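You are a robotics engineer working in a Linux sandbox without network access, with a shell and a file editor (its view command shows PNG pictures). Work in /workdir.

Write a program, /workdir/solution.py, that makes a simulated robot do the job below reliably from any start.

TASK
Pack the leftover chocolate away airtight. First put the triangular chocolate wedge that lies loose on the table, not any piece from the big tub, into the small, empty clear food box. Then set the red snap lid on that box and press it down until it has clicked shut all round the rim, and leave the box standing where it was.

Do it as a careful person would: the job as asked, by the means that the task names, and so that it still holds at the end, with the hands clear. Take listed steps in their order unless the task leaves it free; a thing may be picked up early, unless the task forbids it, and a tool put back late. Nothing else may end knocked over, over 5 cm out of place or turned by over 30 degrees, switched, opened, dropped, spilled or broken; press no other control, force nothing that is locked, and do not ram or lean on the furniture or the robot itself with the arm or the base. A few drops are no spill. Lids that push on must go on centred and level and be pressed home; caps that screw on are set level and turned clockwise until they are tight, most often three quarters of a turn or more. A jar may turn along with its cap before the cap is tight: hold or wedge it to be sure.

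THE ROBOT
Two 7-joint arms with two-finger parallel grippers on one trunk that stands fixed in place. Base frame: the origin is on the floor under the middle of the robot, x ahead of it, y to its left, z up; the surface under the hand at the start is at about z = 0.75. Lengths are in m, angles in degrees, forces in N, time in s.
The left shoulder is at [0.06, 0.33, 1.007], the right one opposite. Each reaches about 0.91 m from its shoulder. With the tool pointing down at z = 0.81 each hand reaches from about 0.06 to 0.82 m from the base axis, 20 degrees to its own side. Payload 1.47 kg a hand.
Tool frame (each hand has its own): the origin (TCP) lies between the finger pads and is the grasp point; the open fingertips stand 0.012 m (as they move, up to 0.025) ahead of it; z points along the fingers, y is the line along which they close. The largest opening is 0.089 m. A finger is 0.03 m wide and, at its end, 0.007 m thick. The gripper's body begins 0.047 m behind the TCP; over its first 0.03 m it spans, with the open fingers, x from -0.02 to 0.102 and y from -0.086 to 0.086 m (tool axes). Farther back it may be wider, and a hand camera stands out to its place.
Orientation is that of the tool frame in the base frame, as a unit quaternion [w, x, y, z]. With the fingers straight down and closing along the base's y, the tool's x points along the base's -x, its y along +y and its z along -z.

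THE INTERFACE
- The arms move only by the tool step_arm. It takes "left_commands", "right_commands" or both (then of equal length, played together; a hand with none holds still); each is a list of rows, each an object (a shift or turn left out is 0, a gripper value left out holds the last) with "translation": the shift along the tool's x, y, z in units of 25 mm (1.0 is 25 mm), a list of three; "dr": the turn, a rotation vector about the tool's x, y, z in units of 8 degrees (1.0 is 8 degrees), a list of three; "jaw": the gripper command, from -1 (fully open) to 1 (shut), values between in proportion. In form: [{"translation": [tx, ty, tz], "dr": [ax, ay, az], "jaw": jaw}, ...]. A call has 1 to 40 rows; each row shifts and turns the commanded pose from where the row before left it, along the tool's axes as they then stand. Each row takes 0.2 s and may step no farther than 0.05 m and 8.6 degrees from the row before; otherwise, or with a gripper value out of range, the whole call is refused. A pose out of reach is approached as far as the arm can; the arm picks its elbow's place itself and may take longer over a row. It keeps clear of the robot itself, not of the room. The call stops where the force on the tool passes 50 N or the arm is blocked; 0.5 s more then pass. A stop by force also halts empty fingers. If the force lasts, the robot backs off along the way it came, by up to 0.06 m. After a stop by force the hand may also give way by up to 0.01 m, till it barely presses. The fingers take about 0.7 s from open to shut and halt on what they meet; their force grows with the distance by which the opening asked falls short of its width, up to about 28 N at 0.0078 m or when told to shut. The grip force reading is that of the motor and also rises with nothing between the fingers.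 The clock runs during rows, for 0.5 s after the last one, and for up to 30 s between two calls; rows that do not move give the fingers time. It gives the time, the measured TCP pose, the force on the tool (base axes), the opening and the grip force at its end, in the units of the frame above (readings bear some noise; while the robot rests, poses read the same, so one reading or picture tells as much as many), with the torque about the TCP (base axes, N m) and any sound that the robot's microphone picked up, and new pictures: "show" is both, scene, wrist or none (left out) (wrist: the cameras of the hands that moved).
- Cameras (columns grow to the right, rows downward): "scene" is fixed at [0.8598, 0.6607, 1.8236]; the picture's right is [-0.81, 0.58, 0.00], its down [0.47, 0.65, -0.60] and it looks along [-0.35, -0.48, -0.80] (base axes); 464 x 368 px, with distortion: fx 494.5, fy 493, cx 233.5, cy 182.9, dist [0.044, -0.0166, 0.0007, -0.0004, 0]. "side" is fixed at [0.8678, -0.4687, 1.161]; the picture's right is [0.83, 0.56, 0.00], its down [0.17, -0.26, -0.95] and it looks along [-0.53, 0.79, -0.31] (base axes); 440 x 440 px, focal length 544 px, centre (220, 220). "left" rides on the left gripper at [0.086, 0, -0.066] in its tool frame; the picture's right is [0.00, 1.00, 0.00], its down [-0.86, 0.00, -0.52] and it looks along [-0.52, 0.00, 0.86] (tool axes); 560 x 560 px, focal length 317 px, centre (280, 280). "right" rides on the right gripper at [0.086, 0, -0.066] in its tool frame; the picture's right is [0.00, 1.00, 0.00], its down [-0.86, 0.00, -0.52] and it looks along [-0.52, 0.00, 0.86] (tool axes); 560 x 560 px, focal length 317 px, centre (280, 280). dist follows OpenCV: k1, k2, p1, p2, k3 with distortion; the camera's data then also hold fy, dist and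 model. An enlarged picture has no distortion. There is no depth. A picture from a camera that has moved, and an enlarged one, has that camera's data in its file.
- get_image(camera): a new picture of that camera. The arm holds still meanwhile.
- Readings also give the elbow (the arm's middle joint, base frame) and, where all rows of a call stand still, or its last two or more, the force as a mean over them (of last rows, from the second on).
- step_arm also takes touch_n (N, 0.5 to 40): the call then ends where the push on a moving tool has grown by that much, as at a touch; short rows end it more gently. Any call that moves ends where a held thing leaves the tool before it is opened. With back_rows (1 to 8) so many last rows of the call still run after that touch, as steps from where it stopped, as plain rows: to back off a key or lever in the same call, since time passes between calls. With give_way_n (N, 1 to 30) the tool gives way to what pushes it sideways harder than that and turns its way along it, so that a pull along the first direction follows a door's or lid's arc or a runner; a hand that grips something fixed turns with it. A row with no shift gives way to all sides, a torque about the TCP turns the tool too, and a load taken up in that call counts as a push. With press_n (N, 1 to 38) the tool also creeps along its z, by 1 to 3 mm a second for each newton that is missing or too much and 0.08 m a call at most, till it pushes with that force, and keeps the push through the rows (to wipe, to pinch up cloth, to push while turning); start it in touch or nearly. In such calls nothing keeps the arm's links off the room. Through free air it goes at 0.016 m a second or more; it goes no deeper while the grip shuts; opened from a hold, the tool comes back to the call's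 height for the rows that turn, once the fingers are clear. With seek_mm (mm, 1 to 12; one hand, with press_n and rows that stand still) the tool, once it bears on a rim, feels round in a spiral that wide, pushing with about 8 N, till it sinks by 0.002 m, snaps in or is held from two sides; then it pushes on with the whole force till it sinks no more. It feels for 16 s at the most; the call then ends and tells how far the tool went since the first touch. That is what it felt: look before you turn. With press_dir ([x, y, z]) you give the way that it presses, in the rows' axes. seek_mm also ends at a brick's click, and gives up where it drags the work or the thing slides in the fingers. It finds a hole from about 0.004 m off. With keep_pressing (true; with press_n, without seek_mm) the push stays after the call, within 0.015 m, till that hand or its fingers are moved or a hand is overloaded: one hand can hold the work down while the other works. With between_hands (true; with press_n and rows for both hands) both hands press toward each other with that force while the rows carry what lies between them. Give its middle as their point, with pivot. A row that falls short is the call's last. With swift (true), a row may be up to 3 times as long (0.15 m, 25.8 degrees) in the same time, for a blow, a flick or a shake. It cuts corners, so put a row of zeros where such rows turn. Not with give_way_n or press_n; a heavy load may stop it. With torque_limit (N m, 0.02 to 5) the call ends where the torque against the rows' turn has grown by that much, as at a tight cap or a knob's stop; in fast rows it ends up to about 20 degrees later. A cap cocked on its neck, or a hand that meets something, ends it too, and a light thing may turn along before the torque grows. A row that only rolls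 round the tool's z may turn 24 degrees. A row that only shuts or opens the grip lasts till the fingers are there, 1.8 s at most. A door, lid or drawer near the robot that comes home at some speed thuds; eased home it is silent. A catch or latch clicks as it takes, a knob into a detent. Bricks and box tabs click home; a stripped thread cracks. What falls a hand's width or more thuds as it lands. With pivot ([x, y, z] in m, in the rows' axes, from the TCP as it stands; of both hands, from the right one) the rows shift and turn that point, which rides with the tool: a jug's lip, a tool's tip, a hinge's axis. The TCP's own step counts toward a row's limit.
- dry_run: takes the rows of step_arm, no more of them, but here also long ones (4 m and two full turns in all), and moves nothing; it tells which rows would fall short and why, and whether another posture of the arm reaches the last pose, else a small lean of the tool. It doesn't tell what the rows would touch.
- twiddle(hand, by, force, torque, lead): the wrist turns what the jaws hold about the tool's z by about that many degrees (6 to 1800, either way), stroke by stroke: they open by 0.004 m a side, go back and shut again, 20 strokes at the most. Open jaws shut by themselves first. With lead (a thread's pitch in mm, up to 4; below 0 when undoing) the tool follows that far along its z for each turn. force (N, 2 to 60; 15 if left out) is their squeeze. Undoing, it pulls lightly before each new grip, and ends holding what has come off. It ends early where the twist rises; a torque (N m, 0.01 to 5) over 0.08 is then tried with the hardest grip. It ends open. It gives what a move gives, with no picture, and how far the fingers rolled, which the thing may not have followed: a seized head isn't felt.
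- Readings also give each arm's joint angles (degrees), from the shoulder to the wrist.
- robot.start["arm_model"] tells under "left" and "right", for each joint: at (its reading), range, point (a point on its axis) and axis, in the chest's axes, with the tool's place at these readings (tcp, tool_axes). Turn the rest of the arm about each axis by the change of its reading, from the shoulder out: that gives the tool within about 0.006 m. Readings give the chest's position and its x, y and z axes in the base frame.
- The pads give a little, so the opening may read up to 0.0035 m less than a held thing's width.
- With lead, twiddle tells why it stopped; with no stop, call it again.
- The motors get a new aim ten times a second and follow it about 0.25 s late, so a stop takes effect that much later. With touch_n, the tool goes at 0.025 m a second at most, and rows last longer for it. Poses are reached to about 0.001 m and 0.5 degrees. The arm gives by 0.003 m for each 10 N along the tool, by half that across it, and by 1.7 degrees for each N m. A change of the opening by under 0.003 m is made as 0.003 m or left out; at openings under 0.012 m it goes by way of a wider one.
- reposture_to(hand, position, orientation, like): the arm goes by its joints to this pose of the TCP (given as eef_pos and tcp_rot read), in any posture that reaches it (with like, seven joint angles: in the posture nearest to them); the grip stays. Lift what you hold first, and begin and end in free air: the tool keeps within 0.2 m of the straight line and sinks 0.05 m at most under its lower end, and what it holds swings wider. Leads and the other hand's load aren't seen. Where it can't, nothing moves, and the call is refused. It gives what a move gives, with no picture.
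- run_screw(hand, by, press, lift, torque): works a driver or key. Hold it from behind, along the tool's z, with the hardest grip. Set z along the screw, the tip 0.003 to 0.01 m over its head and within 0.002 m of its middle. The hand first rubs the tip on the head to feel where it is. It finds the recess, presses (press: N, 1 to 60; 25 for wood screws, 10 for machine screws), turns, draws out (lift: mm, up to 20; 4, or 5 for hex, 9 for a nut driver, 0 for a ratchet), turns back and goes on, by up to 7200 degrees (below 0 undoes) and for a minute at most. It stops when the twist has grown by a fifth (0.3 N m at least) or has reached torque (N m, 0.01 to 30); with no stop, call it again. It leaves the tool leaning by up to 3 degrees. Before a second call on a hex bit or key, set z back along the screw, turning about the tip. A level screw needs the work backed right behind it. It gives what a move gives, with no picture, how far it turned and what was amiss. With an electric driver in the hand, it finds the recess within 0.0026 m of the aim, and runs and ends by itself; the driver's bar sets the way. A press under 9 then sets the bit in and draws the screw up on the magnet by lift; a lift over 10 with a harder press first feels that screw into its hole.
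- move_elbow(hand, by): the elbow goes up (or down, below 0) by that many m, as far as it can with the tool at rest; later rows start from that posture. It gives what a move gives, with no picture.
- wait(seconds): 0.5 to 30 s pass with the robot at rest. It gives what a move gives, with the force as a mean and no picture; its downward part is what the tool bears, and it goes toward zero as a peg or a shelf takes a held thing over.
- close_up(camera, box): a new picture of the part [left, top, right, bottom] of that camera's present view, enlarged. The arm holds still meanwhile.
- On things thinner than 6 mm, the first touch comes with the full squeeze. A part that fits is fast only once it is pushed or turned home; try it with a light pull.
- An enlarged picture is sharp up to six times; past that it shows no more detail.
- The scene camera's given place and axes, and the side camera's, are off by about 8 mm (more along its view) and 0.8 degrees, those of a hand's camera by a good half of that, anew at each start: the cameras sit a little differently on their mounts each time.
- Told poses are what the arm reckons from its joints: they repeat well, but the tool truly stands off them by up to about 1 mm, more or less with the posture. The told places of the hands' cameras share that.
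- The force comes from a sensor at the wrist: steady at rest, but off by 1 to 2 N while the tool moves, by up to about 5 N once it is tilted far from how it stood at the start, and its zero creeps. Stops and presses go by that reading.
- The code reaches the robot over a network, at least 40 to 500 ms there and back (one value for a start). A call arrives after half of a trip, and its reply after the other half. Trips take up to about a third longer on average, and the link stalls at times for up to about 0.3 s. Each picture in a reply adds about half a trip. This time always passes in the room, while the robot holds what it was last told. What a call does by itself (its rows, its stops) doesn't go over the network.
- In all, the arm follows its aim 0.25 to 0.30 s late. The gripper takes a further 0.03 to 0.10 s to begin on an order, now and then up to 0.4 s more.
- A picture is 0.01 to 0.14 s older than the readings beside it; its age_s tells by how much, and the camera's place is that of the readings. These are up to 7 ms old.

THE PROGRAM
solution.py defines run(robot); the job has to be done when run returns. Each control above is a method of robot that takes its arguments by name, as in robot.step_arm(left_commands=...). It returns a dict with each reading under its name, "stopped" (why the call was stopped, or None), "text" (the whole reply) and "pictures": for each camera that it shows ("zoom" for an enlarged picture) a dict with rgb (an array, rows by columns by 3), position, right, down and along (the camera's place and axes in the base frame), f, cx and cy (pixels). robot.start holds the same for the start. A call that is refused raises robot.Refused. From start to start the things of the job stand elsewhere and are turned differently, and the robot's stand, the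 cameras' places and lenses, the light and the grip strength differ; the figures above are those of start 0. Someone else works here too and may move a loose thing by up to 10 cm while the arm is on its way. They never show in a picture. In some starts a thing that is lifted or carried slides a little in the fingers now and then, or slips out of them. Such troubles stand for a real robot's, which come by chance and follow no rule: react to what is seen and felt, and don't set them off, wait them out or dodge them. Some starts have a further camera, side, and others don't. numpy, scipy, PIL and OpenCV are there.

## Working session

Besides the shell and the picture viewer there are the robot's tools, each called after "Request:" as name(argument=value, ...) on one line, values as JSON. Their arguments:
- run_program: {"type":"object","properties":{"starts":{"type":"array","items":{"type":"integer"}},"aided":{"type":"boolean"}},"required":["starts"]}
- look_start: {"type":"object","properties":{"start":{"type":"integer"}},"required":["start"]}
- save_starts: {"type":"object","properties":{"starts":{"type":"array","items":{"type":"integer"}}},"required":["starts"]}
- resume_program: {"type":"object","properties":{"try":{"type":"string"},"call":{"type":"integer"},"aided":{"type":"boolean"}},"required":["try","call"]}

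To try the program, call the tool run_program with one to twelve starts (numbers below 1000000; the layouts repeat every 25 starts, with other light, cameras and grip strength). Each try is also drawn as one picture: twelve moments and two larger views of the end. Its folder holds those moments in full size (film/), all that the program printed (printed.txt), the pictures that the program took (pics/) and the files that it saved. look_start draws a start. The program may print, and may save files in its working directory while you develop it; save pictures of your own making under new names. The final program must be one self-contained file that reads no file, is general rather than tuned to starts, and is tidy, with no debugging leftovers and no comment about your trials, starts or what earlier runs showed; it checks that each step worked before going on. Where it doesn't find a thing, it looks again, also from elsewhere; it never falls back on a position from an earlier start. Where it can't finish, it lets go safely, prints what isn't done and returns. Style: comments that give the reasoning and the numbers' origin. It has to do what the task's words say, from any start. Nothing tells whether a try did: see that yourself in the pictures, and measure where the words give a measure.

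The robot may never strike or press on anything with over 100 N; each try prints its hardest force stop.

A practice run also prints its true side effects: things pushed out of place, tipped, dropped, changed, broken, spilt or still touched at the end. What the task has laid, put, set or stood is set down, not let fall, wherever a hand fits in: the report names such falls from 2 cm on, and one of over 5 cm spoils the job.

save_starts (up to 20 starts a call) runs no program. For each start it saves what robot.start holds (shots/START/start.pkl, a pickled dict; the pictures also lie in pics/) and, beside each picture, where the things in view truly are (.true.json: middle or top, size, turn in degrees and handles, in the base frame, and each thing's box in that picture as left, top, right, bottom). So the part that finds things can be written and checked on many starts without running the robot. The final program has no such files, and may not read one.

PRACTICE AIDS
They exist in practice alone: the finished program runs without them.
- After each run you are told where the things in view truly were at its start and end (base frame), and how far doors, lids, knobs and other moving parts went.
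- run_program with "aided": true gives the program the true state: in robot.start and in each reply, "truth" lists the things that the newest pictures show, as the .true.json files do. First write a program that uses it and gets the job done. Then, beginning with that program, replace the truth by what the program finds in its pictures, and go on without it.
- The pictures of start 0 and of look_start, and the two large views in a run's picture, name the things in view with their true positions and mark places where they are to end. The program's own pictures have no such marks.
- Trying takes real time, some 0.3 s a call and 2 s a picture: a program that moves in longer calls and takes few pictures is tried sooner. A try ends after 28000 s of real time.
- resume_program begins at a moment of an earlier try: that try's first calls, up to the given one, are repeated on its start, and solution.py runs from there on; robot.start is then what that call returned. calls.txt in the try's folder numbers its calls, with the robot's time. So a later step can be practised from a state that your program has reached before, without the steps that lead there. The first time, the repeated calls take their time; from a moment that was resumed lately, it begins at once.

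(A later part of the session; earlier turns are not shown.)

```bash
cd /workdir; cat dev/build.sh; wc -l src/*.py; cat src/1_base.py
```

```text
#!/bin/bash
# build.sh [0|1] [lid drops] [wedge drops]: with the development wrapper (quiet / verbose); no argument: the final program
cd /workdir; cat src/[1-5]_*.py > solution.py
if [ -n "$1" ]; then echo "VERBOSE = $1; SABOTAGE = {'lid': ${2:-0}, 'wedge': ${3:-0}}" >> solution.py; cat dev/debug.py >> solution.py; fi
  253 src/1_base.py
  254 src/2_sight.py
  206 src/3_hand.py
  185 src/4_plan.py
  368 src/5_job.py
 1266 total
"""Put the loose chocolate wedge into the small clear box, then snap the red lid shut on it.

The three things are found by fitting their outlines to pictures from the hand cameras.  The lid's
skirt has only half a millimetre of play on the box, while a hand camera sits several millimetres
off its told place, so each hand first calibrates its camera on a thing of known shape.  Every step
is checked by sight or touch; one that did not work is begun again from a fresh look.

Poses are 4 x 4 matrices in the base frame; lengths are in m, angles in degrees, forces in N.
"""
import itertools
from collections import namedtuple

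import cv2
import numpy as np
from numpy.linalg import inv, norm
from scipy.ndimage import gaussian_filter1d
from scipy.spatial.transform import Rotation


class Setback(Exception):
    """A step did not go as planned and has to be begun again."""


class Slip(Setback):
    """A thing has left the fingers, at about this pose."""

    def __init__(self, thing, pose):
        super().__init__(f"the {thing.name} slipped out of the fingers")
        self.thing, self.pose = thing, pose


# ---------------------------------------------------------------------------------------- geometry

def frame(position, axes):
    pose = np.eye(4)
    pose[:3, :3], pose[:3, 3] = axes, position
    return pose


def shift(x=0.0, y=0.0, z=0.0):
    return frame([x, y, z], np.eye(3))


def turn(x=0.0, y=0.0, z=0.0):
    return frame([0, 0, 0], Rotation.from_rotvec([x, y, z], degrees=True).as_matrix())


def nudge(six):
    """The pose for a small shift and rotation vector."""
    return shift(*six[:3]) @ turn(*six[3:])


def carried(pose, points):
    return np.asarray(points) @ pose[:3, :3].T + pose[:3, 3]


def turn_of(pose):
    return Rotation.from_matrix(pose[:3, :3]).as_rotvec(degrees=True)


def bearing(vector):
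    return np.degrees(np.arctan2(vector[1], vector[0]))


def slant(pose):
    """How far the pose's z axis is off the upward vertical."""
    return np.degrees(np.arccos(np.clip(pose[2, 2], -1, 1)))


def apart(a, b):
    """The level distance between two poses."""
    return norm(a[:2, 3] - b[:2, 3])


def rounded_loop(length, width, radius, z):
    """Points round a rectangle with round corners; length and width are half sizes."""
    angles = np.radians([corner + step for corner in range(0, 360, 90) for step in np.linspace(0, 90, 13)])
    signs = np.repeat([(1, 1), (-1, 1), (-1, -1), (1, -1)], 13, axis=0)
    points = signs * [length - radius, width - radius] + radius * np.c_[np.cos(angles), np.sin(angles)]
    return np.c_[points, np.full(len(points), z)]


def block(xs, ys, zs):
    return np.array(list(itertools.product(xs, ys, zs)))


# --------------------------------------------------------------------------------------- the robot

TABLE = 0.75                          # height of the table top, from the robot's description
DOWN = np.diag([-1.0, 1, -1, 1])      # the tool with its fingers straight down
FULL_OPENING = 0.089
# The hand camera in the tool frame, as described: its columns are the picture's right, down and view.
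CAMERA = shift(0.086, 0, -0.066) @ turn(y=-31.2) @ turn(z=90)
# Things are framed 8 degrees above the picture's middle, where the fingers do not hide them.
GAZE = 23.0
# Standard deviations (shift, rotation) of a hand camera's true place: as mounted, after calibration,
# and from one arm posture to the next.
MOUNTED = np.array([0.005, 0.005, 0.010, 0.5, 0.5, 0.5])
CALIBRATED = np.array([0.0002, 0.0002, 0.0003, 0.03, 0.03, 0.03])
POSTURE = np.array([0.0003, 0.0003, 0.0003, 0.05, 0.05, 0.05])
PALM = block((-0.02, 0.102), (-0.086, 0.086), (-0.047, -0.06))   # the near end of the gripper's body


def fingertip(opening):
    """How far the fingertips stand ahead of the TCP: they swing on an arc (gauged on the table top)."""
    return np.interp(opening, [0, 0.015, 0.03, 0.05, 0.07, 0.089],
                     [0.0243, 0.0253, 0.0252, 0.0230, 0.0187, 0.0123])


def finger_corners(opening):
    """The fingers as convex parts in the tool frame: 0.03 wide, and thickening from tip to knuckle."""
    tip, inner = fingertip(opening), opening / 2
    levels = [block((-0.016, 0.016), (inner, inner + thick), [tip - back])
              for back, thick in ((0, 0.008), (0.02, 0.012), (0.047, 0.018), (0.062, 0.034))]
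    return [np.vstack(pair) * [1, side, 1] for side in (1, -1) for pair in zip(levels, levels[1:])]


# -------------------------------------------------------------------------------------- the things
# Each thing's frame has its origin in the middle of its footprint.  The sizes were measured by fitting
# these very shapes to enlarged pictures taken from several sides and distances.

RIM = 0.061                           # height of the box
RIM_SIZE = (0.0810, 0.0451, 0.0263)   # half length, half width and corner radius of its rim
LID_SIZE = (0.0847, 0.0489, 0.0301)   # the same of the lid
SKIRT_FOOT = 0.010                    # the lid stands on a tab at each end; its skirt begins this high
LID_TOP = 0.027                       # top of the lid's raised border
PANEL = 0.0233                        # top of the sunken panel within the border
WEDGE_CORNERS = np.array([(-0.0137, 0.0363), (-0.0184, -0.0302), (0.0323, -0.0062)])   # its lower face
WEDGE_TAPER = 0.91                    # the upper face is this much smaller
WEDGE_THICKNESS = 0.023
# How far a fit may take a thing from its first guess (standard deviations along and about its axes).
STANDING = np.array([0.02, 0.02, 0.0001, 0.01, 0.01, 10])
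FREE = np.array([0.02, 0.02, 0.01, 5, 5, 10])


def band(size, low, high, top):
    """An upright band with a shoulder of 1.4 mm at its top, as both the rim and the lid have."""
    return np.vstack([rounded_loop(*size, low), rounded_loop(*size, high),
                      rounded_loop(*(np.array(size) - 0.0014), top)])


def between(value, low, high, soft):
    return np.clip(np.minimum(value - low, high - value) / soft + 0.5, 0, 1)


def tints(rgb):
    """Red over green and green over blue, as shares of the brightness."""
    total = rgb.sum(-1) + 10
    return (rgb[..., 0] - rgb[..., 1]) / total, (rgb[..., 1] - rgb[..., 2]) / total


def falling(profiles):
    """How fast a level falls, per pixel, along profiles that are sampled every half pixel."""
    return -2 * gaussian_filter1d(profiles, 1.5, axis=1, order=1)


class Thing:
    """What the eye needs to know of a thing.

    parts: its convex parts.  level: a measure of colour that falls at its outline.  colour: how well
    a colour suits it, from 0 to 1.  rests, yaws, tile: the poses tried in a search, and the patch
    over which its silhouette keeps its shape.  roughness: how closely its edge follows the model."""
    rests, yaws, tile, roughness, freedom = [np.eye(4)], range(0, 180, 4), 0.3, 0.00025, STANDING

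    def step(self, fall):
        """How strong an edge is, given the fall of the level across it."""
        return fall[..., 0]

    def edge(self, profiles):
        return self.step(falling(self.level(profiles)))

    def suits(self, near, deep):
        """Whether the colours 2.5 and 9 mm within the outline are right."""
        return self.colour(deep)


class Box(Thing):
    """Clear plastic: its 5 mm wide rim shows as a whitish band on any dark or coloured ground."""
    name, size, top = "box", RIM_SIZE, RIM
    parts = [band(RIM_SIZE, 0.0576, 0.0596, RIM)]

    def level(self, rgb):
        return rgb.min(-1, keepdims=True)

    def colour(self, rgb):
        red, yellow = tints(rgb)
        return between(red, -0.2, 0.16, 0.06) * between(yellow, -0.35, 0.14, 0.06)

    def suits(self, near, deep):
        return self.colour(near) * (near.min(-1) > 1.03 * deep.min(-1))


class Lid(Thing):
    """Pure red: green and blue are equally low, unlike in the orange table top."""
    name, size, top, freedom = "lid", LID_SIZE, LID_TOP, FREE
    parts = [band(LID_SIZE, 0.0104, 0.0248, LID_TOP)] + [
        block((end * 0.082, end * 0.0846), (-0.025, 0.025), (0, 0.02)) for end in (1, -1)]

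    def level(self, rgb):
        return rgb[..., :1] - rgb[..., 1:2] - np.abs(rgb[..., 1:2] - rgb[..., 2:])

    def colour(self, rgb):
        red, yellow = tints(rgb)
        return between(red, 0.16, 1, 0.08) * between(yellow, -0.06, 0.09, 0.04)


def wedge_sides():
    """For each flank of the wedge: its outward normal, its distance from the middle, the far corner."""
    for i in range(3):
        first, second, far = np.roll(WEDGE_CORNERS, -i, axis=0)
        along = (second - first) / norm(second - first)
        outward = np.array([along[1], -along[0]])
        yield outward, first @ outward, far


class Wedge(Thing):
    """Tan on its faces and brown on its broken flanks, which are uneven by a millimetre."""
    name, top = "wedge", WEDGE_THICKNESS
    parts = [np.r_[np.c_[WEDGE_CORNERS, np.zeros(3)], np.c_[WEDGE_TAPER * WEDGE_CORNERS, np.full(3, top)]]]
    # It lies on a face; after a fall it may lie on the other face or stand on a flank.
    rests = [np.eye(4), shift(z=WEDGE_THICKNESS) @ turn(x=180)] + [
        shift(z=distance) @ turn(y=90) @ turn(z=-bearing(outward)) @ shift(z=-WEDGE_THICKNESS / 2)
        for outward, distance, _ in wedge_sides()]
    yaws, tile, roughness = range(0, 360, 8), 0.06, 0.0008

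    def level(self, rgb):
        """Hue counts for more than brightness, which differs between its own faces."""
        return np.stack([300 * tint for tint in tints(rgb)] + [5 * np.sqrt(rgb.sum(-1))], axis=-1)

    def step(self, fall):
        """The ground may be lighter or darker, so any step in colour counts."""
        return norm(fall, axis=-1)

    def edge(self, profiles):
        tan = self.colour(profiles)
        return super().edge(profiles) * np.roll(tan, 4, axis=1) * (2.5 - 1.8 * np.roll(tan, -4, axis=1))

    def colour(self, rgb):
        red, yellow = tints(rgb)
        return between(red, 0.04, 0.24, 0.04) * between(yellow, 0.02, 0.15, 0.04)


BOX, LID, WEDGE = Box(), Lid(), Wedge()


def gap_to(thing, pose, points):
    """The least level distance of those points that are low enough to meet the box or the lid."""
    local = carried(inv(pose), points)
    length, width, radius = thing.size
    beyond = np.abs(local[local[:, 2] < thing.top + 0.004, :2]) - [length - radius, width - radius]
    return np.min(norm(np.maximum(beyond, 0), axis=1) - radius, initial=1.0)
```

```bash
cd /workdir; cat src/2_sight.py
```

```text
# ------------------------------------------------------------------------------------------ seeing

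Sighting = namedtuple("Sighting", "pose seen support colour mount")


class Eye:
    """What is known of one hand's camera: its offset from the told place, and its colour cast."""

    def __init__(self):
        self.mount, self.doubt, self.gain = np.eye(4), MOUNTED, None

    def balanced(self, rgb):
        """The picture in true colours; the nearly grey parts of the first picture give the cast."""
        rgb = rgb.astype(np.float32)
        if self.gain is None:
            pixels = rgb.reshape(-1, 3)
            brightest = pixels.max(1)
            grey = pixels[(np.ptp(pixels, axis=1) < 0.35 * brightest) & (brightest > 20) & (brightest < 240)]
            cast = np.median(grey / grey.mean(1, keepdims=True), axis=0) if len(grey) else np.ones(3)
            self.gain = (1 / cast).astype(np.float32)
        return rgb * self.gain


class View:
    """One picture from a hand's camera, with a mask of what the hand itself does not hide."""

    def __init__(self, eye, picture, tool, opening):
        self.eye, self.rgb = eye, eye.balanced(picture["rgb"])
        axes = Rotation.from_matrix(np.c_[picture["right"], picture["down"], picture["along"]])
        self.told = frame(picture["position"], axes.as_matrix())
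        self.focal, self.centre = picture["f"], np.array([picture["cx"], picture["cy"]]) - 0.5
        self.free = np.zeros(self.rgb.shape[:2], np.uint8)
        self.free[3:-3, 3:-3] = 1
        # Beyond x = 0.04 the gripper's body is the camera itself.
        self.hide(finger_corners(opening) + [np.minimum(PALM, [0.04, 1, 1])], tool, 0.002 + eye.doubt[0])

    @property
    def camera(self):
        return self.told @ self.eye.mount

    def pixels(self, local):
        """Where points in the camera's frame show."""
        return self.centre + self.focal * local[..., :2] / np.maximum(local[..., 2:], 0.005)

    def project(self, points):
        return self.pixels(carried(inv(self.camera), points))

    def hide(self, parts, pose, margin):
        """Mask convex parts that are in the way; the margin is sized for things 0.1 m from the lens."""
        for part in parts:
            hull = cv2.convexHull(np.round(self.project(carried(pose, part))).astype(np.int32))
            cv2.fillConvexPoly(self.free, hull, 0)
            cv2.polylines(self.free, [hull], True, 0, int(2 * margin * self.focal / 0.1) + 1)

    def sample(self, pixels):
        """The colours at a table of pixels, and which of them are in free view."""
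        where = pixels.astype(np.float32)
        return (cv2.remap(self.rgb, where, None, cv2.INTER_LINEAR, borderMode=cv2.BORDER_REPLICATE),
                cv2.remap(self.free, where, None, cv2.INTER_NEAREST) > 0)


def outline(parts, flatten, spacing):
    """Evenly spaced points on the silhouette of some convex parts under the projection `flatten`,
    with the silhouette's outward normals."""
    hulls, points, normals = [], [], []
    for part in parts:
        flat = flatten(part)
        order = cv2.convexHull(flat.astype(np.float32), returnPoints=False).ravel()
        corners, ring = flat[order], part[np.r_[order, order[0]]]
        sides = np.roll(corners, -1, axis=0) - corners
        outward = sides[:, ::-1] * [1, -1] / np.maximum(norm(sides, axis=1, keepdims=True), 1e-12)
        run = np.r_[0, np.cumsum(norm(np.diff(ring, axis=0), axis=1))]
        marks = np.arange(spacing / 2, run[-1], spacing)
        points.append(np.column_stack([np.interp(marks, run, column) for column in ring.T]))
        normals.append(outward[np.searchsorted(run, marks) - 1])
        hulls.append((outward, (outward * corners).sum(1)))
    for i, j in itertools.permutations(range(len(hulls)), 2):
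        uncovered = (flatten(points[i]) @ hulls[j][0].T > hulls[j][1]).any(1)
        points[i], normals[i] = points[i][uncovered], normals[i][uncovered]
    return np.vstack(points), np.vstack(normals)


def match_edges(view, thing, relative, reach, least=2.5):
    """Seek the thing's edge across its expected outline, `reach` m but `least` pixels to either side.

    Gives, for the outline's points in free view: the point, its normal, the pixel of the best edge,
    whether there is an edge at all; and the share of the outline that is in view."""
    points, normals = outline(thing.parts, lambda part: view.pixels(carried(relative, part)), 0.003)
    local = carried(relative, points)
    pixels, scale = view.pixels(local), view.focal / np.maximum(local[:, 2], 0.02)
    limits = np.maximum(reach * scale, least)
    steps = np.arange(-np.ceil(limits.max()) - 3, np.ceil(limits.max()) + 3.1, 0.5)
    lines = pixels[:, None] + steps[:, None] * normals[:, None]
    # Three parallel profiles even out the grain.
    samples = [view.sample(lines + side * normals[:, None, ::-1] * [1, -1]) for side in (-1.5, 0, 1.5)]
    strength, free = thing.edge(sum(colours for colours, _ in samples) / 3), samples[1][1]
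    # Of two like edges the nearer is the likelier.
    nearness = np.maximum(1 - (steps / limits[:, None]) ** 2, 0) ** 0.5
    best = np.clip(np.argmax(strength * nearness * free, axis=1), 1, len(steps) - 2)
    before, peak, after = (strength[np.arange(len(best)), best + k] for k in (-1, 0, 1))
    vertex = np.clip((before - after) / np.minimum(before - 2 * peak + after, -1e-6), -2, 2) / 4
    found = pixels + (steps[best] + vertex)[:, None] * normals
    real = (peak > 2) & (peak > 0.9 * np.maximum(before, after)) & (np.abs(steps[best]) < limits)
    seen = free[:, len(steps) // 2]
    return points[seen], normals[seen], found[seen], real[seen], seen.mean()


def fit(views, thing, guess, freedom, reach=0.005):
    """Move the thing from `guess` till its outline lies on the edges in all views (of one camera).

    Gauss-Newton on the thing's pose, the camera's mount and a small error of each arm posture, each
    held by its own standard deviation.  The search narrows from `reach` to a millimetre, and edges
    that do not agree with the rest lose their weight."""
    eye = views[0].eye
    # The wedge is too small and too rough to tell anything about the mount.
    spread = np.concatenate([freedom, CALIBRATED if thing is WEDGE else eye.doubt] + [POSTURE] * len(views))
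    state = np.zeros(len(spread))

    def relative(i):
        camera = views[i].camera @ nudge(state[6:12] + state[12 + 6 * i:18 + 6 * i])
        return inv(camera) @ guess @ nudge(state[:6])

    def misses(i, points, normals, found):
        """How far (m) each point lies outside its edge, and the direction in which that grows."""
        local = carried(relative(i), points)
        miss = ((views[i].pixels(local) - found) * normals).sum(1) * local[:, 2] / views[i].focal
        return miss, np.c_[normals, -(normals * local[:, :2]).sum(1) / local[:, 2]], local

    for span in np.r_[reach, np.geomspace(reach, 4 * thing.roughness, 5)]:
        matches = [match_edges(view, thing, relative(i), span) for i, view in enumerate(views)]
        for _ in range(3):
            stiffness, pull = np.diag(spread ** -2.0), -state / spread ** 2
            for i, (points, normals, found, real, _) in enumerate(matches):
                miss, way, local = misses(i, points, normals, found)
                own_way = way @ relative(i)[:3, :3]
                slope = np.zeros((len(miss), len(state)))
                slope[:, :6] = np.c_[own_way, np.radians(np.cross(points, own_way))]
                slope[:, 6:12] = slope[:, 12 + 6 * i:18 + 6 * i] = -np.c_[way, np.radians(np.cross(local, way))]
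                weight = real / ((span / 3) ** 2 + miss ** 2)
                stiffness += slope.T @ (slope * weight[:, None])
                pull -= slope.T @ (weight * miss)
            state += np.linalg.solve(stiffness, pull)

    seen, support, colour = [], [], []
    for i, view in enumerate(views):
        # Sought widely enough that a random pattern would seldom offer an edge just in the right place.
        points, normals, found, real, share = match_edges(view, thing, relative(i), 0.004, 5)
        miss, _, local = misses(i, points, normals, found)
        pixel = local[:, 2] / view.focal
        close = np.abs(miss) < np.maximum(2.5 * thing.roughness, pixel)
        inward = np.multiply.outer([0.0025, 0.009], normals / pixel[:, None])
        seen.append(share)
        support.append((real & close).mean() if share else 0)
        colour.append(thing.suits(*view.sample(view.pixels(local) - inward)[0]).mean() if share else 0)
    return Sighting(guess @ nudge(state[:6]), min(seen), min(support), min(colour),
                    eye.mount @ nudge(state[6:12]))


def convincing(sighting, seen=0.6):
    """Enough of the outline is in view, most of that lies on edges, and the colour within is right."""
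    return sighting.seen >= seen and sighting.support >= 0.65 and sighting.colour >= 0.6


def candidates(view, thing, rests, floor, middle, radius):
    """The likeliest places for a thing that rests at height `floor`, within `radius` of `middle`.

    The picture is laid onto the level of the thing's top, where the thing has its true size.  There
    its silhouette is slid, in all turns, over maps of the edges of each direction and of its colour.
    The silhouette changes with the line of sight, so it is worked out anew for each tile."""
    cell, border, level, lens = 0.002, 55, floor + thing.top, view.camera[:3, 3]
    count = int(radius / cell)
    ticks = np.arange(-count - border, count + border + 1) * cell
    xs, ys = np.meshgrid(middle[0] + ticks, middle[1] + ticks, indexing="ij")
    fine = view.project(np.dstack([cv2.resize(grid, None, fx=2, fy=2) for grid in (xs, ys)]
                                  + [np.full((2 * len(ticks),) * 2, level)]))
    colours, free = view.sample(fine)
    colours = cv2.resize(colours, xs.shape, interpolation=cv2.INTER_AREA)
    free = cv2.erode(free[::2, ::2].astype(np.uint8), np.ones((3, 3))) > 0
    levels = thing.level(colours)
    fall_x, fall_y = (-cv2.Sobel(levels, cv2.CV_32F, *order).reshape(levels.shape) / 8 for order in ((0, 1), (1, 0)))
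    maps = []
    for angle in np.radians(np.arange(0, 360, 15)):
        across = thing.step(fall_x * np.cos(angle) + fall_y * np.sin(angle))
        lengthwise = norm(fall_y * np.cos(angle) - fall_x * np.sin(angle), axis=-1)
        edge = np.maximum(across - 2 * lengthwise, 0)
        edge = edge / (edge + 4)
        maps.append(np.where(free, (edge + cv2.dilate(edge, np.ones((3, 3)))) / 2, 0.2).astype(np.float32))
    coloured = thing.colour(colours) * free
    maps.append(np.where(free, coloured, 0.3).astype(np.float32))

    best, side = [], int(thing.tile / cell)
    starts = range(border, len(ticks) - border, side)
    for i, j in itertools.product(starts, starts):
        rows, columns = (min(side, len(ticks) - border - start) for start in (i, j))
        if coloured[i:i + rows, j:j + columns].sum() * cell ** 2 < 0.0001:
            continue
        centre = np.array([xs[i + rows // 2, 0], ys[0, j + columns // 2]])
        for rest, yaw in itertools.product(rests, thing.yaws):
            pose = shift(*centre, floor) @ turn(z=yaw) @ rest

            def flatten(part):
                rays = carried(pose, part) - lens
                return (lens[:2] + rays[:, :2] * (level - lens[2]) / rays[:, 2:] - centre) / cell

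            points, normals = outline(thing.parts, flatten, 0.006)
            marks = flatten(points)
            if np.abs(marks).max() >= border - 1:
                continue
            kinds = np.round(bearing(normals.T) / 15).astype(int) % 24

            def mean_over(offsets, layers):
                return sum(maps[layer][i + a:i + a + rows, j + b:j + b + columns]
                           for (a, b), layer in zip(np.round(offsets).astype(int), layers)) / len(offsets)

            inside = (marks[::3] + marks.mean(0)) / 2
            score = mean_over(marks, kinds) * mean_over(inside, itertools.repeat(-1))
            a, b = np.unravel_index(score.argmax(), score.shape)
            best.append((score[a, b], shift(xs[i + a, 0] - centre[0], ys[0, j + b] - centre[1]) @ pose))
    chosen = []
    for _, pose in sorted(best, key=lambda entry: -entry[0]):
        if all(apart(pose, other) > 0.02 or norm(turn_of(inv(other) @ pose)) > 25 for other in chosen):
            chosen.append(pose)
            if len(chosen) == 3 + 2 * len(rests):
                break
    return chosen


def red_patches(view, middle, radius):
    """Poses for a lid that may lie at any height or lean on the box, from the red patches in the picture.

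    A patch's length tells how far off it is; its slope is tried six ways and left to a wide fit."""
    red = cv2.morphologyEx((LID.colour(view.rgb) > 0.5) * view.free, cv2.MORPH_OPEN, np.ones((3, 3)))
    for contour in cv2.findContours(red, cv2.RETR_EXTERNAL, cv2.CHAIN_APPROX_NONE)[0]:
        lens, pixels = view.camera[:3, 3], contour[:, 0]
        rays = np.c_[(pixels - view.centre) / view.focal, np.ones(len(pixels))] @ view.camera[:3, :3].T
        flat = lens[:2] + rays[:, :2] * (TABLE + LID_TOP - lens[2]) / np.minimum(rays[:, 2:], -0.1)
        centre, sides, angle = cv2.minAreaRect(flat.astype(np.float32))
        scale = 2 * LID_SIZE[0] / max(*sides, 0.01)
        if 0.6 < scale < 1.2 and norm(np.subtract(centre, middle[:2])) < radius + 0.03:
            top = shift(*lens + scale * (np.r_[centre, TABLE + LID_TOP] - lens))
            for roll, pitch in ((0, 0), (40, 0), (-40, 0), (0, 20), (0, -20), (180, 0)):
                guess = top @ turn(z=angle + 90 * np.argmax(sides)) @ turn(roll, pitch) @ shift(z=-0.02)
                yield fit([view], LID, guess, 3 * FREE, 0.02).pose


def locate(view, thing, middle, radius, floor=TABLE, fallen=False, seen=0.6):
    """The best convincing sighting of the thing within `radius` of `middle`, or None."""
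    guesses = candidates(view, thing, thing.rests if fallen else thing.rests[:1], floor, middle, radius)
    if thing is LID:
        guesses += red_patches(view, middle, radius)
    # Until the camera is calibrated, things may look a few per cent too large or too small.
    sightings = [fit([view], thing, guess, thing.freedom, 0.005 + view.eye.doubt[2] / 2)
                 for guess in guesses]
    return max((s for s in sightings if convincing(s, seen)), key=lambda s: s.support * s.seen ** 0.5, default=None)
```

```bash
cd /workdir; cat src/3_hand.py src/4_plan.py
```

```text
# ------------------------------------------------------------------------------------------ moving

CLEAR = TABLE + 0.13      # with the TCP this high, the fingertips pass 0.04 over the closed box
STILL = {"translation": [0, 0, 0]}

Load = namedtuple("Load", "thing pose width")   # what a hand holds, where in the tool frame, how wide


class Arm:
    """One arm's geometry, to tell beforehand whether a pose is within easy reach."""

    def __init__(self, start, side):
        model = start["arm_model"][side]
        chest = frame(start["chest position"], np.transpose(start["chest axes"]))
        axes = np.array(model["axis"]) @ chest[:3, :3].T
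        self.axes, self.points = axes / norm(axes, axis=1, keepdims=True), carried(chest, model["point"])
        self.rest, self.limits = np.radians(model["at"]), np.radians(model["range"])
        self.tool = chest @ frame(model["tcp"], Rotation.from_matrix(np.transpose(model["tool_axes"])).as_matrix())
        self.shoulder = self.points[0]

    def azimuth(self, point):
        return bearing(point - self.shoulder)

    def attitude(self, pose):
        """The tool's tilt from straight down (a rotation vector) and its yaw.

        The last joint cannot pass the place where the camera faces the shoulder, so the yaw is counted
        from there: between two such yaws the wrist always turns the permitted way round."""
        axis = np.cross([0, 0, -1], pose[:3, 2])
        tilt = axis / max(norm(axis), 1e-9) * (180 - slant(pose))
        yaw, azimuth = bearing((turn(*-tilt) @ pose @ DOWN)[:3, 0]), self.azimuth(pose[:3, 3])
        return np.r_[tilt, azimuth + (yaw - azimuth) % 360]

    def forward(self, joints):
        """The tool's pose and the joints' points and axes at these joint angles."""
        moved, points, axes = np.eye(4), [], []
        rotations = Rotation.from_rotvec(self.axes * (joints - self.rest)[:, None]).as_matrix()
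        for point, axis, rotation in zip(self.points, self.axes, rotations):
            points.append(carried(moved, point))
            axes.append(moved[:3, :3] @ axis)
            moved = moved @ frame(point - rotation @ point, rotation)
        return moved @ self.tool, np.array(points), np.array(axes)

    def posture(self, pose):
        """Joint angles for the pose with the elbow up, or None if the elbow would be within 20 degrees
        of straight or the last joint within 20 degrees of its stop."""
        sense, azimuth = np.sign(self.axes[0, 2]), self.azimuth(pose[:3, 3])
        roll = self.attitude(pose)[3] - azimuth - 180
        joints = np.radians([sense * azimuth, 23, 0, 110, 0, 86, -sense * roll])
        for _ in range(30):
            tool, points, axes = self.forward(joints)
            # Damped least squares; a radian counts as 0.3 m, and the upper arm is kept untwisted.
            error = np.r_[pose[:3, 3] - tool[:3, 3], 0.3 * np.radians(turn_of(pose @ inv(tool))), -0.02 * joints[2]]
            slope = np.vstack([np.cross(axes, tool[:3, 3] - points).T, 0.3 * axes.T, 0.02 * np.eye(7)[2]])
            step = np.linalg.solve(slope.T @ slope + 1e-4 * np.eye(7), slope.T @ error)
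            joints = np.clip(joints + step / max(1, np.abs(step).max() / 0.3), *self.limits.T)
            if np.abs(step).max() < 0.002:
                break
        joints = np.degrees(joints)
        easy = norm(error[:6]) < 0.001 and joints[3] > 20 and abs(joints[6]) < 155 and abs(roll) < 155
        return joints if easy else None

    def reaches(self, *poses):
        return all(self.posture(pose) is not None for pose in poses)


def at_height(pose, z):
    return shift(z=z - pose[2, 3]) @ pose


def row(before, after):
    """The row of step_arm from one pose to the next: its units are 25 mm and 8 degrees."""
    step = inv(before) @ after
    return {"translation": (step[:3, 3] / 0.025).tolist(), "dr": (turn_of(step) / 8).tolist()}


class Hand:
    """One hand with its arm and camera."""

    def __init__(self, robot, side):
        self.robot, self.side, self.arm, self.eye = robot, side, Arm(robot.start, side), Eye()
        self.load, self.clicked, self.unwound = None, False, False
        # It waits out at its own side, clear of the other arm's work.
        self.home = shift(0.35, np.copysign(0.5, self.arm.shoulder[1]), TABLE + 0.3) @ turn(z=180) @ DOWN
        self.note(robot.start)

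    def note(self, reply):
        """Take over the readings of a reply."""
        w, x, y, z = reply[f"{self.side}_tcp_rot"]
        self.pose = frame(reply[f"{self.side}_eef_pos"], Rotation.from_quat([x, y, z, w]).as_matrix())
        self.opening = reply[f"{self.side}_gripper_width"]
        self.clicked |= "snap" in str(reply.get("heard"))
        return reply

    def play(self, rows, **options):
        """Run rows, 40 to a call.  Tells why they were stopped, if they were."""
        stopped = None
        for first in range(0, len(rows), 40):
            commands = {f"{self.side}_commands": rows[first:first + 40]}
            stopped = self.note(self.robot.step_arm(**commands, **options))["stopped"]
            if stopped:
                break
        if self.load and (self.opening < self.load.width / 2 or "left the tool" in str(stopped)):
            load, self.load = self.load, None
            raise Slip(load.thing, self.pose @ load.pose)
        return stopped

    def path(self, start, goal, stride, twist):
        """Tool poses along a straight line; what the hand holds turns about its own middle."""
        pivot = shift(*self.load.pose[:3, 3]) if self.load else np.eye(4)
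        first, last = (np.r_[(pose @ pivot)[:3, 3], self.arm.attitude(pose)] for pose in (start, goal))
        change = last - first
        count = int(max(norm(change[:3]) / stride, (norm(change[3:6]) + abs(change[6])) / twist)) + 1
        return [shift(*way[:3]) @ turn(*way[3:6]) @ turn(z=way[6]) @ DOWN @ inv(pivot)
                for way in np.linspace(first, last, count + 1)]

    def rows(self, start, goal, stride, twist):
        poses = self.path(start, goal, stride, twist)
        return [row(*pair) for pair in zip(poses, poses[1:])]

    def move(self, goal, stride=None, via=()):
        """Go to the goal in straight lines through free air, gently if loaded.  A row of rest at each
        corner lets the arm, which follows 0.25 s late, come round it."""
        usual, twist = (0.022, 6) if self.load else (0.035, 7.5)
        for stops in ([*via, goal], [goal]):
            stopped = self.play([step for leg in zip([self.pose] + stops, stops)
                                 for step in self.rows(*leg, stride or usual, twist) + [STILL]])
            if stopped:
                raise Setback(f"the {self.side} hand was stopped: {stopped}")
            if norm((inv(goal) @ self.pose)[:3, 3]) < 0.003 and norm(turn_of(inv(goal) @ self.pose)) < 1.5:
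                return
        # Its posture has drifted against a limit; the next empty journey sets it anew.
        self.unwound = False
        raise Setback(f"the {self.side} hand fell short")

    def rise(self):
        if self.pose[2, 3] < CLEAR - 0.005:
            self.move(at_height(self.pose, CLEAR), 0.012)

    def travel(self, goal):
        """Take the empty hand to the goal, over all that stands on the table."""
        self.rise()
        if not self.unwound:
            self.unwind()
        self.move(at_height(goal, max(goal[2, 3], CLEAR)))
        if goal[2, 3] < CLEAR - 0.002 and self.feel(goal, 0.004):
            raise Setback(f"the {self.side} hand met something on its way down")

    def unwind(self):
        """Go home by the joints, to the posture from which all planned poses are reached."""
        x, y, z, w = Rotation.from_matrix(self.home[:3, :3]).as_quat().tolist()
        self.unwound = True
        if self.pose[2, 3] < self.home[2, 3] - 0.1:
            self.move(shift(*(self.pose[:3, 3] + self.home[:3, 3]) / 2) @ frame([0, 0, 0], self.pose[:3, :3]))
        try:
            self.note(self.robot.reposture_to(hand=self.side, position=self.home[:3, 3].tolist(),
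                                              orientation=[w, x, y, z], like=self.arm.posture(self.home).tolist()))
        except self.robot.Refused:
            self.move(self.home)

    def park(self):
        if not self.unwound or norm(self.pose - self.home) > 0.02:
            self.travel(self.home)

    def feel(self, goal, stride=0.002, twist=0.5):
        """Creep to the goal till the hand meets 2 N.  Tells whether it met something."""
        for _ in range(4):
            before = self.pose
            if not self.play(self.rows(self.pose, goal, stride, twist), touch_n=2):
                return False
            # The moving sensor errs by as much: only a second stop in the same place is a touch.
            if norm((inv(before) @ self.pose)[:3, 3]) < 0.001:
                break
        return True

    def grip(self, *openings):
        """Bring the fingers to these openings in turn, with a short rest at each."""
        jaws = np.clip(1 - 2 * np.array(openings) / FULL_OPENING, -1, 1).tolist()
        self.play([step for jaw in jaws for step in ({"jaw": jaw}, STILL)])

    def viewpoint(self, target, distance, spin=180, lean=0):
        """A pose that frames the target from that distance, or None.

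        With spin 180 the camera is on the hand's outer side; with lean 0 it looks straight down.  Where
        that is out of reach, the whole view is tipped back toward the shoulder."""
        for back in (0, 10, 20, 30, 40):
            pose = (shift(*target) @ turn(z=self.arm.azimuth(target)) @ turn(y=-back) @ turn(z=spin) @ turn(y=-lean)
                    @ shift(z=distance) @ DOWN @ turn(y=GAZE) @ shift(*-CAMERA[:3, 3]))
            if pose[2, 3] > CLEAR and self.arm.reaches(pose):
                return pose
        return None

    def look(self, target=None, radius=0.0):
        """A picture; enlarged to show `radius` round the target, if one is given."""
        if target is None:
            picture = self.robot.get_image(camera=self.side)["pictures"][self.side]
        else:
            lens = self.robot.start["pictures"][self.side]
            local, size = carried(inv(self.pose @ CAMERA), target), np.array(lens["rgb"].shape[1::-1])
            half = min(lens["f"] * radius / local[2], size.min() / 2)
            middle = np.clip([lens["cx"], lens["cy"]] + lens["f"] * local[:2] / local[2], half, size - half)
            box = np.r_[middle - half, middle + half].astype(int).tolist()
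            picture = self.robot.close_up(camera=self.side, box=box)["pictures"]["zoom"]
        return View(self.eye, picture, self.pose, self.opening)


# ---------------------------------------------------------------------------------------- planning

# Things are carried with their foot just over the table or the rim, so that a slip is a short fall.
LOW, HIGH = TABLE + 0.012, TABLE + RIM + 0.014
BOX_FLOOR = 0.004             # top of the box's floor
BOX_ROOM = np.array([(0.0715, 0.035), (0.0753, 0.0401)])   # half sizes within the box, at floor and rim
SEATED = 0.042                # height of the lid's foot when it lies loose on the box
HOVER = 0.045                 # from so far back the hand takes a last look before it grips
SPARE = 0.012                 # so much the fingers open to let the wedge go

# The tool's pose in the thing's frame, the opening to approach with, the width when held, a cost, and
# how the thing will turn in the tool's frame as the fingers close.
Grip = namedtuple("Grip", "pose opening width cost settle", defaults=[np.eye(4)])
# `spot` is where the thing is to lie; `relay` tells that this is only a stop on its way to the box.
Plan = namedtuple("Plan", "hand grip spot relay")


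def wedge_grips(place):
    """Between a flank and the opposite corner or, if it stands on a flank, by its faces.

    Tilting the tool about the closing line gains up to 0.06 m of reach."""
    ways = [(np.r_[0, 0, WEDGE_THICKNESS / 2], np.r_[0, 0, 1], WEDGE_THICKNESS)]
    for outward, distance, far in wedge_sides():
        width = distance - far @ outward
        ways.append((np.r_[far + outward * width / 2, WEDGE_THICKNESS / 2], np.r_[outward, 0], width))
    for (middle, axis, width), half_turn, tilt in itertools.product(ways, (90, -90), (0, 8, 16, 22)):
        across = place[:3, :3] @ axis
        if abs(across[2]) < 0.3:
            tool = shift(*carried(place, middle)) @ turn(z=bearing(across) + half_turn) @ DOWN @ turn(y=tilt)
            # The pads' lower part, 0.01 from their tips, bears on the wedge; the tips stay 4 mm up.
            tool = tool @ shift(z=0.01 - fingertip(width))
            lowest = carried(tool, finger_corners(width)[0])[:, 2].min()
            yield Grip(inv(place) @ shift(z=foot(WEDGE, place) + 0.004 - lowest) @ tool, width + 0.02, width, tilt / 8)


def lid_grips(place):
    """The lid is wider than the jaws open, so they pinch its 12 mm wide border on a long side, with the
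    inner finger standing on the panel.  Off the middle only for reach, best toward the camera.

    On the upper border of a leaning lid the tool may stand up to 24 degrees nearer upright than the lid's
    normal: the closing pads then swing the lid square to themselves."""
    for side, half_turn, (slide, cost) in itertools.product((1, -1), (0, 180), ((0, 0), (0.03, 0.5), (-0.03, 1.5))):
        tool = shift(0, side * (LID_SIZE[1] - 0.007), PANEL + fingertip(0.028)) @ turn(z=half_turn) @ DOWN
        square, notch = tool @ shift(x=slide), shift(0, side * (LID_SIZE[1] - 0.012), PANEL)
        slope = np.degrees(np.arcsin(side * place[2, 1]))
        for lag in (0, 8, 16, 24):
            if lag <= max(slope, 0):
                pose = notch @ turn(x=-side * lag) @ inv(notch) @ square
                # A high border is easier to get at than a low one.
                yield Grip(pose, 0.028, 0.012, cost + lag / 8 + max(-slope, 0) / 10, inv(square) @ pose)


def finger_points(opening):
    """Points on the fingers' edges, close enough together to test them against other things."""
    return np.vstack([np.linspace(part[:4], part[4:], 4).reshape(-1, 3) for part in finger_corners(opening)])


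def wedge_spot(box, tool, held, width, angle):
    """Where the wedge lies in the box if the closing line is `angle` off the box's length and wedge and
    fingers are centred between the walls; and the gap that is then left to the walls."""
    level = turn(z=angle - bearing(tool[:3, 1])) @ frame([0, 0, 0], tool[:3, :3])
    corners = carried(level @ held, WEDGE.parts[0])
    points = np.vstack([corners, carried(level, finger_points(width + SPARE))])
    lift = BOX_FLOOR - corners[:, 2].min()
    points = points[points[:, 2] + lift < RIM + 0.002]
    walls = BOX_ROOM[0] + (BOX_ROOM[1] - BOX_ROOM[0]) * (points[:, 2:] + lift) / RIM
    ahead, behind = (walls - points[:, :2]).min(0), (walls + points[:, :2]).min(0)
    return box @ shift(*(ahead - behind) / 2, lift) @ level @ held, (ahead + behind).min() / 2


def spots(thing, box, tool, held, width):
    """The poses in which the thing may end in or on the box, each with a cost."""
    if thing is LID:
        return [(box @ shift(z=SEATED) @ turn(z=half_turn), 0) for half_turn in (0, 180)]
    options = [wedge_spot(box, tool, held, width, half_turn + angle)
               for half_turn, angle in itertools.product((0, 180), (0, 10, -10, 20, -20))]
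    # A gap of 8 mm is ample; each millimetre less costs as much as 4 degrees of tilt.
    return [(spot, max(0.008 - gap, 0) * 500) for spot, gap in options if gap > 0.002]


def foot(thing, place):
    return carried(place, np.vstack(thing.parts))[:, 2].min()


def lifted(thing, place, height=HIGH):
    """The thing's pose straight over `place`, with its foot at that height."""
    return shift(z=height - foot(thing, place)) @ place


def room(thing, places, points):
    """How far these points are from the box and the lid, leaving out the thing that is being handled."""
    return min((gap_to(other, places[other], points) for other in (BOX, LID)
                if other is not thing and other in places), default=1.0)


def route(hand, goal, places):
    """The corners of the loaded hand's way to the tool pose `goal`, which is clear of the rim's height.

    From the table it goes low and does its turning there, as far as the way is clear by 0.02 m."""
    thing, held, width = hand.load
    points = np.vstack([carried(held, np.vstack(thing.parts)), finger_points(width), PALM])

    def over(tool, height):
        return lifted(thing, tool @ held, height) @ inv(held)

    if foot(thing, hand.pose @ held) > HIGH - 0.005:
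        return []
    way = ((goal - hand.pose) @ held)[:2, 3]
    for short in np.linspace(0, 1, 25) if foot(thing, hand.pose @ held) < LOW else []:
        first, last = over(hand.pose, LOW), over(shift(*-short * way) @ goal, LOW)
        if (all(room(thing, places, carried(tool, points)) > 0.02 for tool in hand.path(first, last, 0.02, 10))
                and hand.arm.reaches(last, over(last, HIGH))):
            return [first, last, over(last, HIGH)]
    return [over(hand.pose, HIGH)]


def standoff(hand, spot, held):
    """A tool pose beside the box from which the camera sees the box past the lid's pinched side, or None.

    Rolling the lid opens that view while its middle stays over the box."""
    side = np.sign(inv(held)[1, 3])
    for distance, roll in ((0.035, 10), (0.028, 22)):
        tool = lifted(LID, spot @ shift(y=-side * distance) @ turn(x=-side * roll)) @ inv(held)
        if hand.arm.reaches(tool):
            return tool
    return None


def strain(hand, tool):
    """A cost for poses near the end of the arm's reach or of the wrist's turn."""
    roll = hand.arm.attitude(tool)[3] - hand.arm.azimuth(tool[:3, 3]) - 180
    return max(norm(tool[:2, 3] - hand.arm.shoulder[:2]) - 0.62, 0) * 10 + max(abs(roll) - 110, 0) / 40


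def best_spot(hand, thing, tool, held, options):
    """The cheapest of the options that the hand reaches from the pose `tool`, and its cost, or None."""
    def cost(option):
        """Half a turn of the wrist costs as much as 8 degrees of tilt."""
        end = option[0] @ inv(held)
        return option[1] + strain(hand, end) + abs(hand.arm.attitude(end)[3] - hand.arm.attitude(tool)[3]) / 180

    for spot, extra in sorted(options, key=cost):
        if (hand.arm.reaches(lifted(thing, spot) @ inv(held), spot @ inv(held))
                and (thing is WEDGE or standoff(hand, spot, held) is not None)):
            return spot, cost((spot, extra))
    return None


def plan_move(hands, thing, places, failures, goal=None):
    """The best way for one hand to bring the thing to the box (or to `goal`), or None.

    Grips that failed before count against themselves, so that another is tried next."""
    place, best, least = places[thing], None, np.inf
    grips = wedge_grips(place) if thing is WEDGE else lid_grips(place)
    for grip, hand in itertools.product(sorted(grips, key=lambda grip: grip.cost), hands):
        tool, held = place @ grip.pose, grip.settle @ inv(grip.pose)
        points = carried(tool, np.vstack([finger_points(grip.opening), PALM]))
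        gap = room(thing, places, points)
        cost = (grip.cost + strain(hand, tool) + max(0.01 - gap, 0) * 500
                + sum(2 for failed in failures if norm(failed - tool) < 0.02))
        if (cost >= least or gap < 0.003 or points[:, 2].min() < TABLE + 0.001
                or not hand.arm.reaches(tool, tool @ shift(z=-HOVER), lifted(thing, tool @ held) @ inv(held))):
            continue
        options = [(goal, 0)] if goal is not None else spots(thing, places[BOX], tool, held, grip.width)
        found = best_spot(hand, thing, tool, held, options)
        if found and cost + found[1] < least:
            best, least = Plan(hand, grip, found[0], goal is not None), cost + found[1]
    return best


def plan_relay(givers, takers, thing, places, failures):
    """Where no hand reaches both the thing and the box, one hand lays the thing nearer for the other.

    The stop lies on the line between the two, since the table is known to be there."""
    way = places[BOX][:2, 3] - places[thing][:2, 3]
    for share in (0.4, 0.5, 0.3, 0.6, 0.2, 0.7):
        stop = shift(*share * way) @ places[thing]
        if (room(thing, places, carried(stop, np.vstack(thing.parts))) > 0.02
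                and plan_move(takers, thing, {**places, thing: stop}, [])):
            plan = plan_move(givers, thing, places, failures, stop)
            if plan:
                return plan
    return None
```

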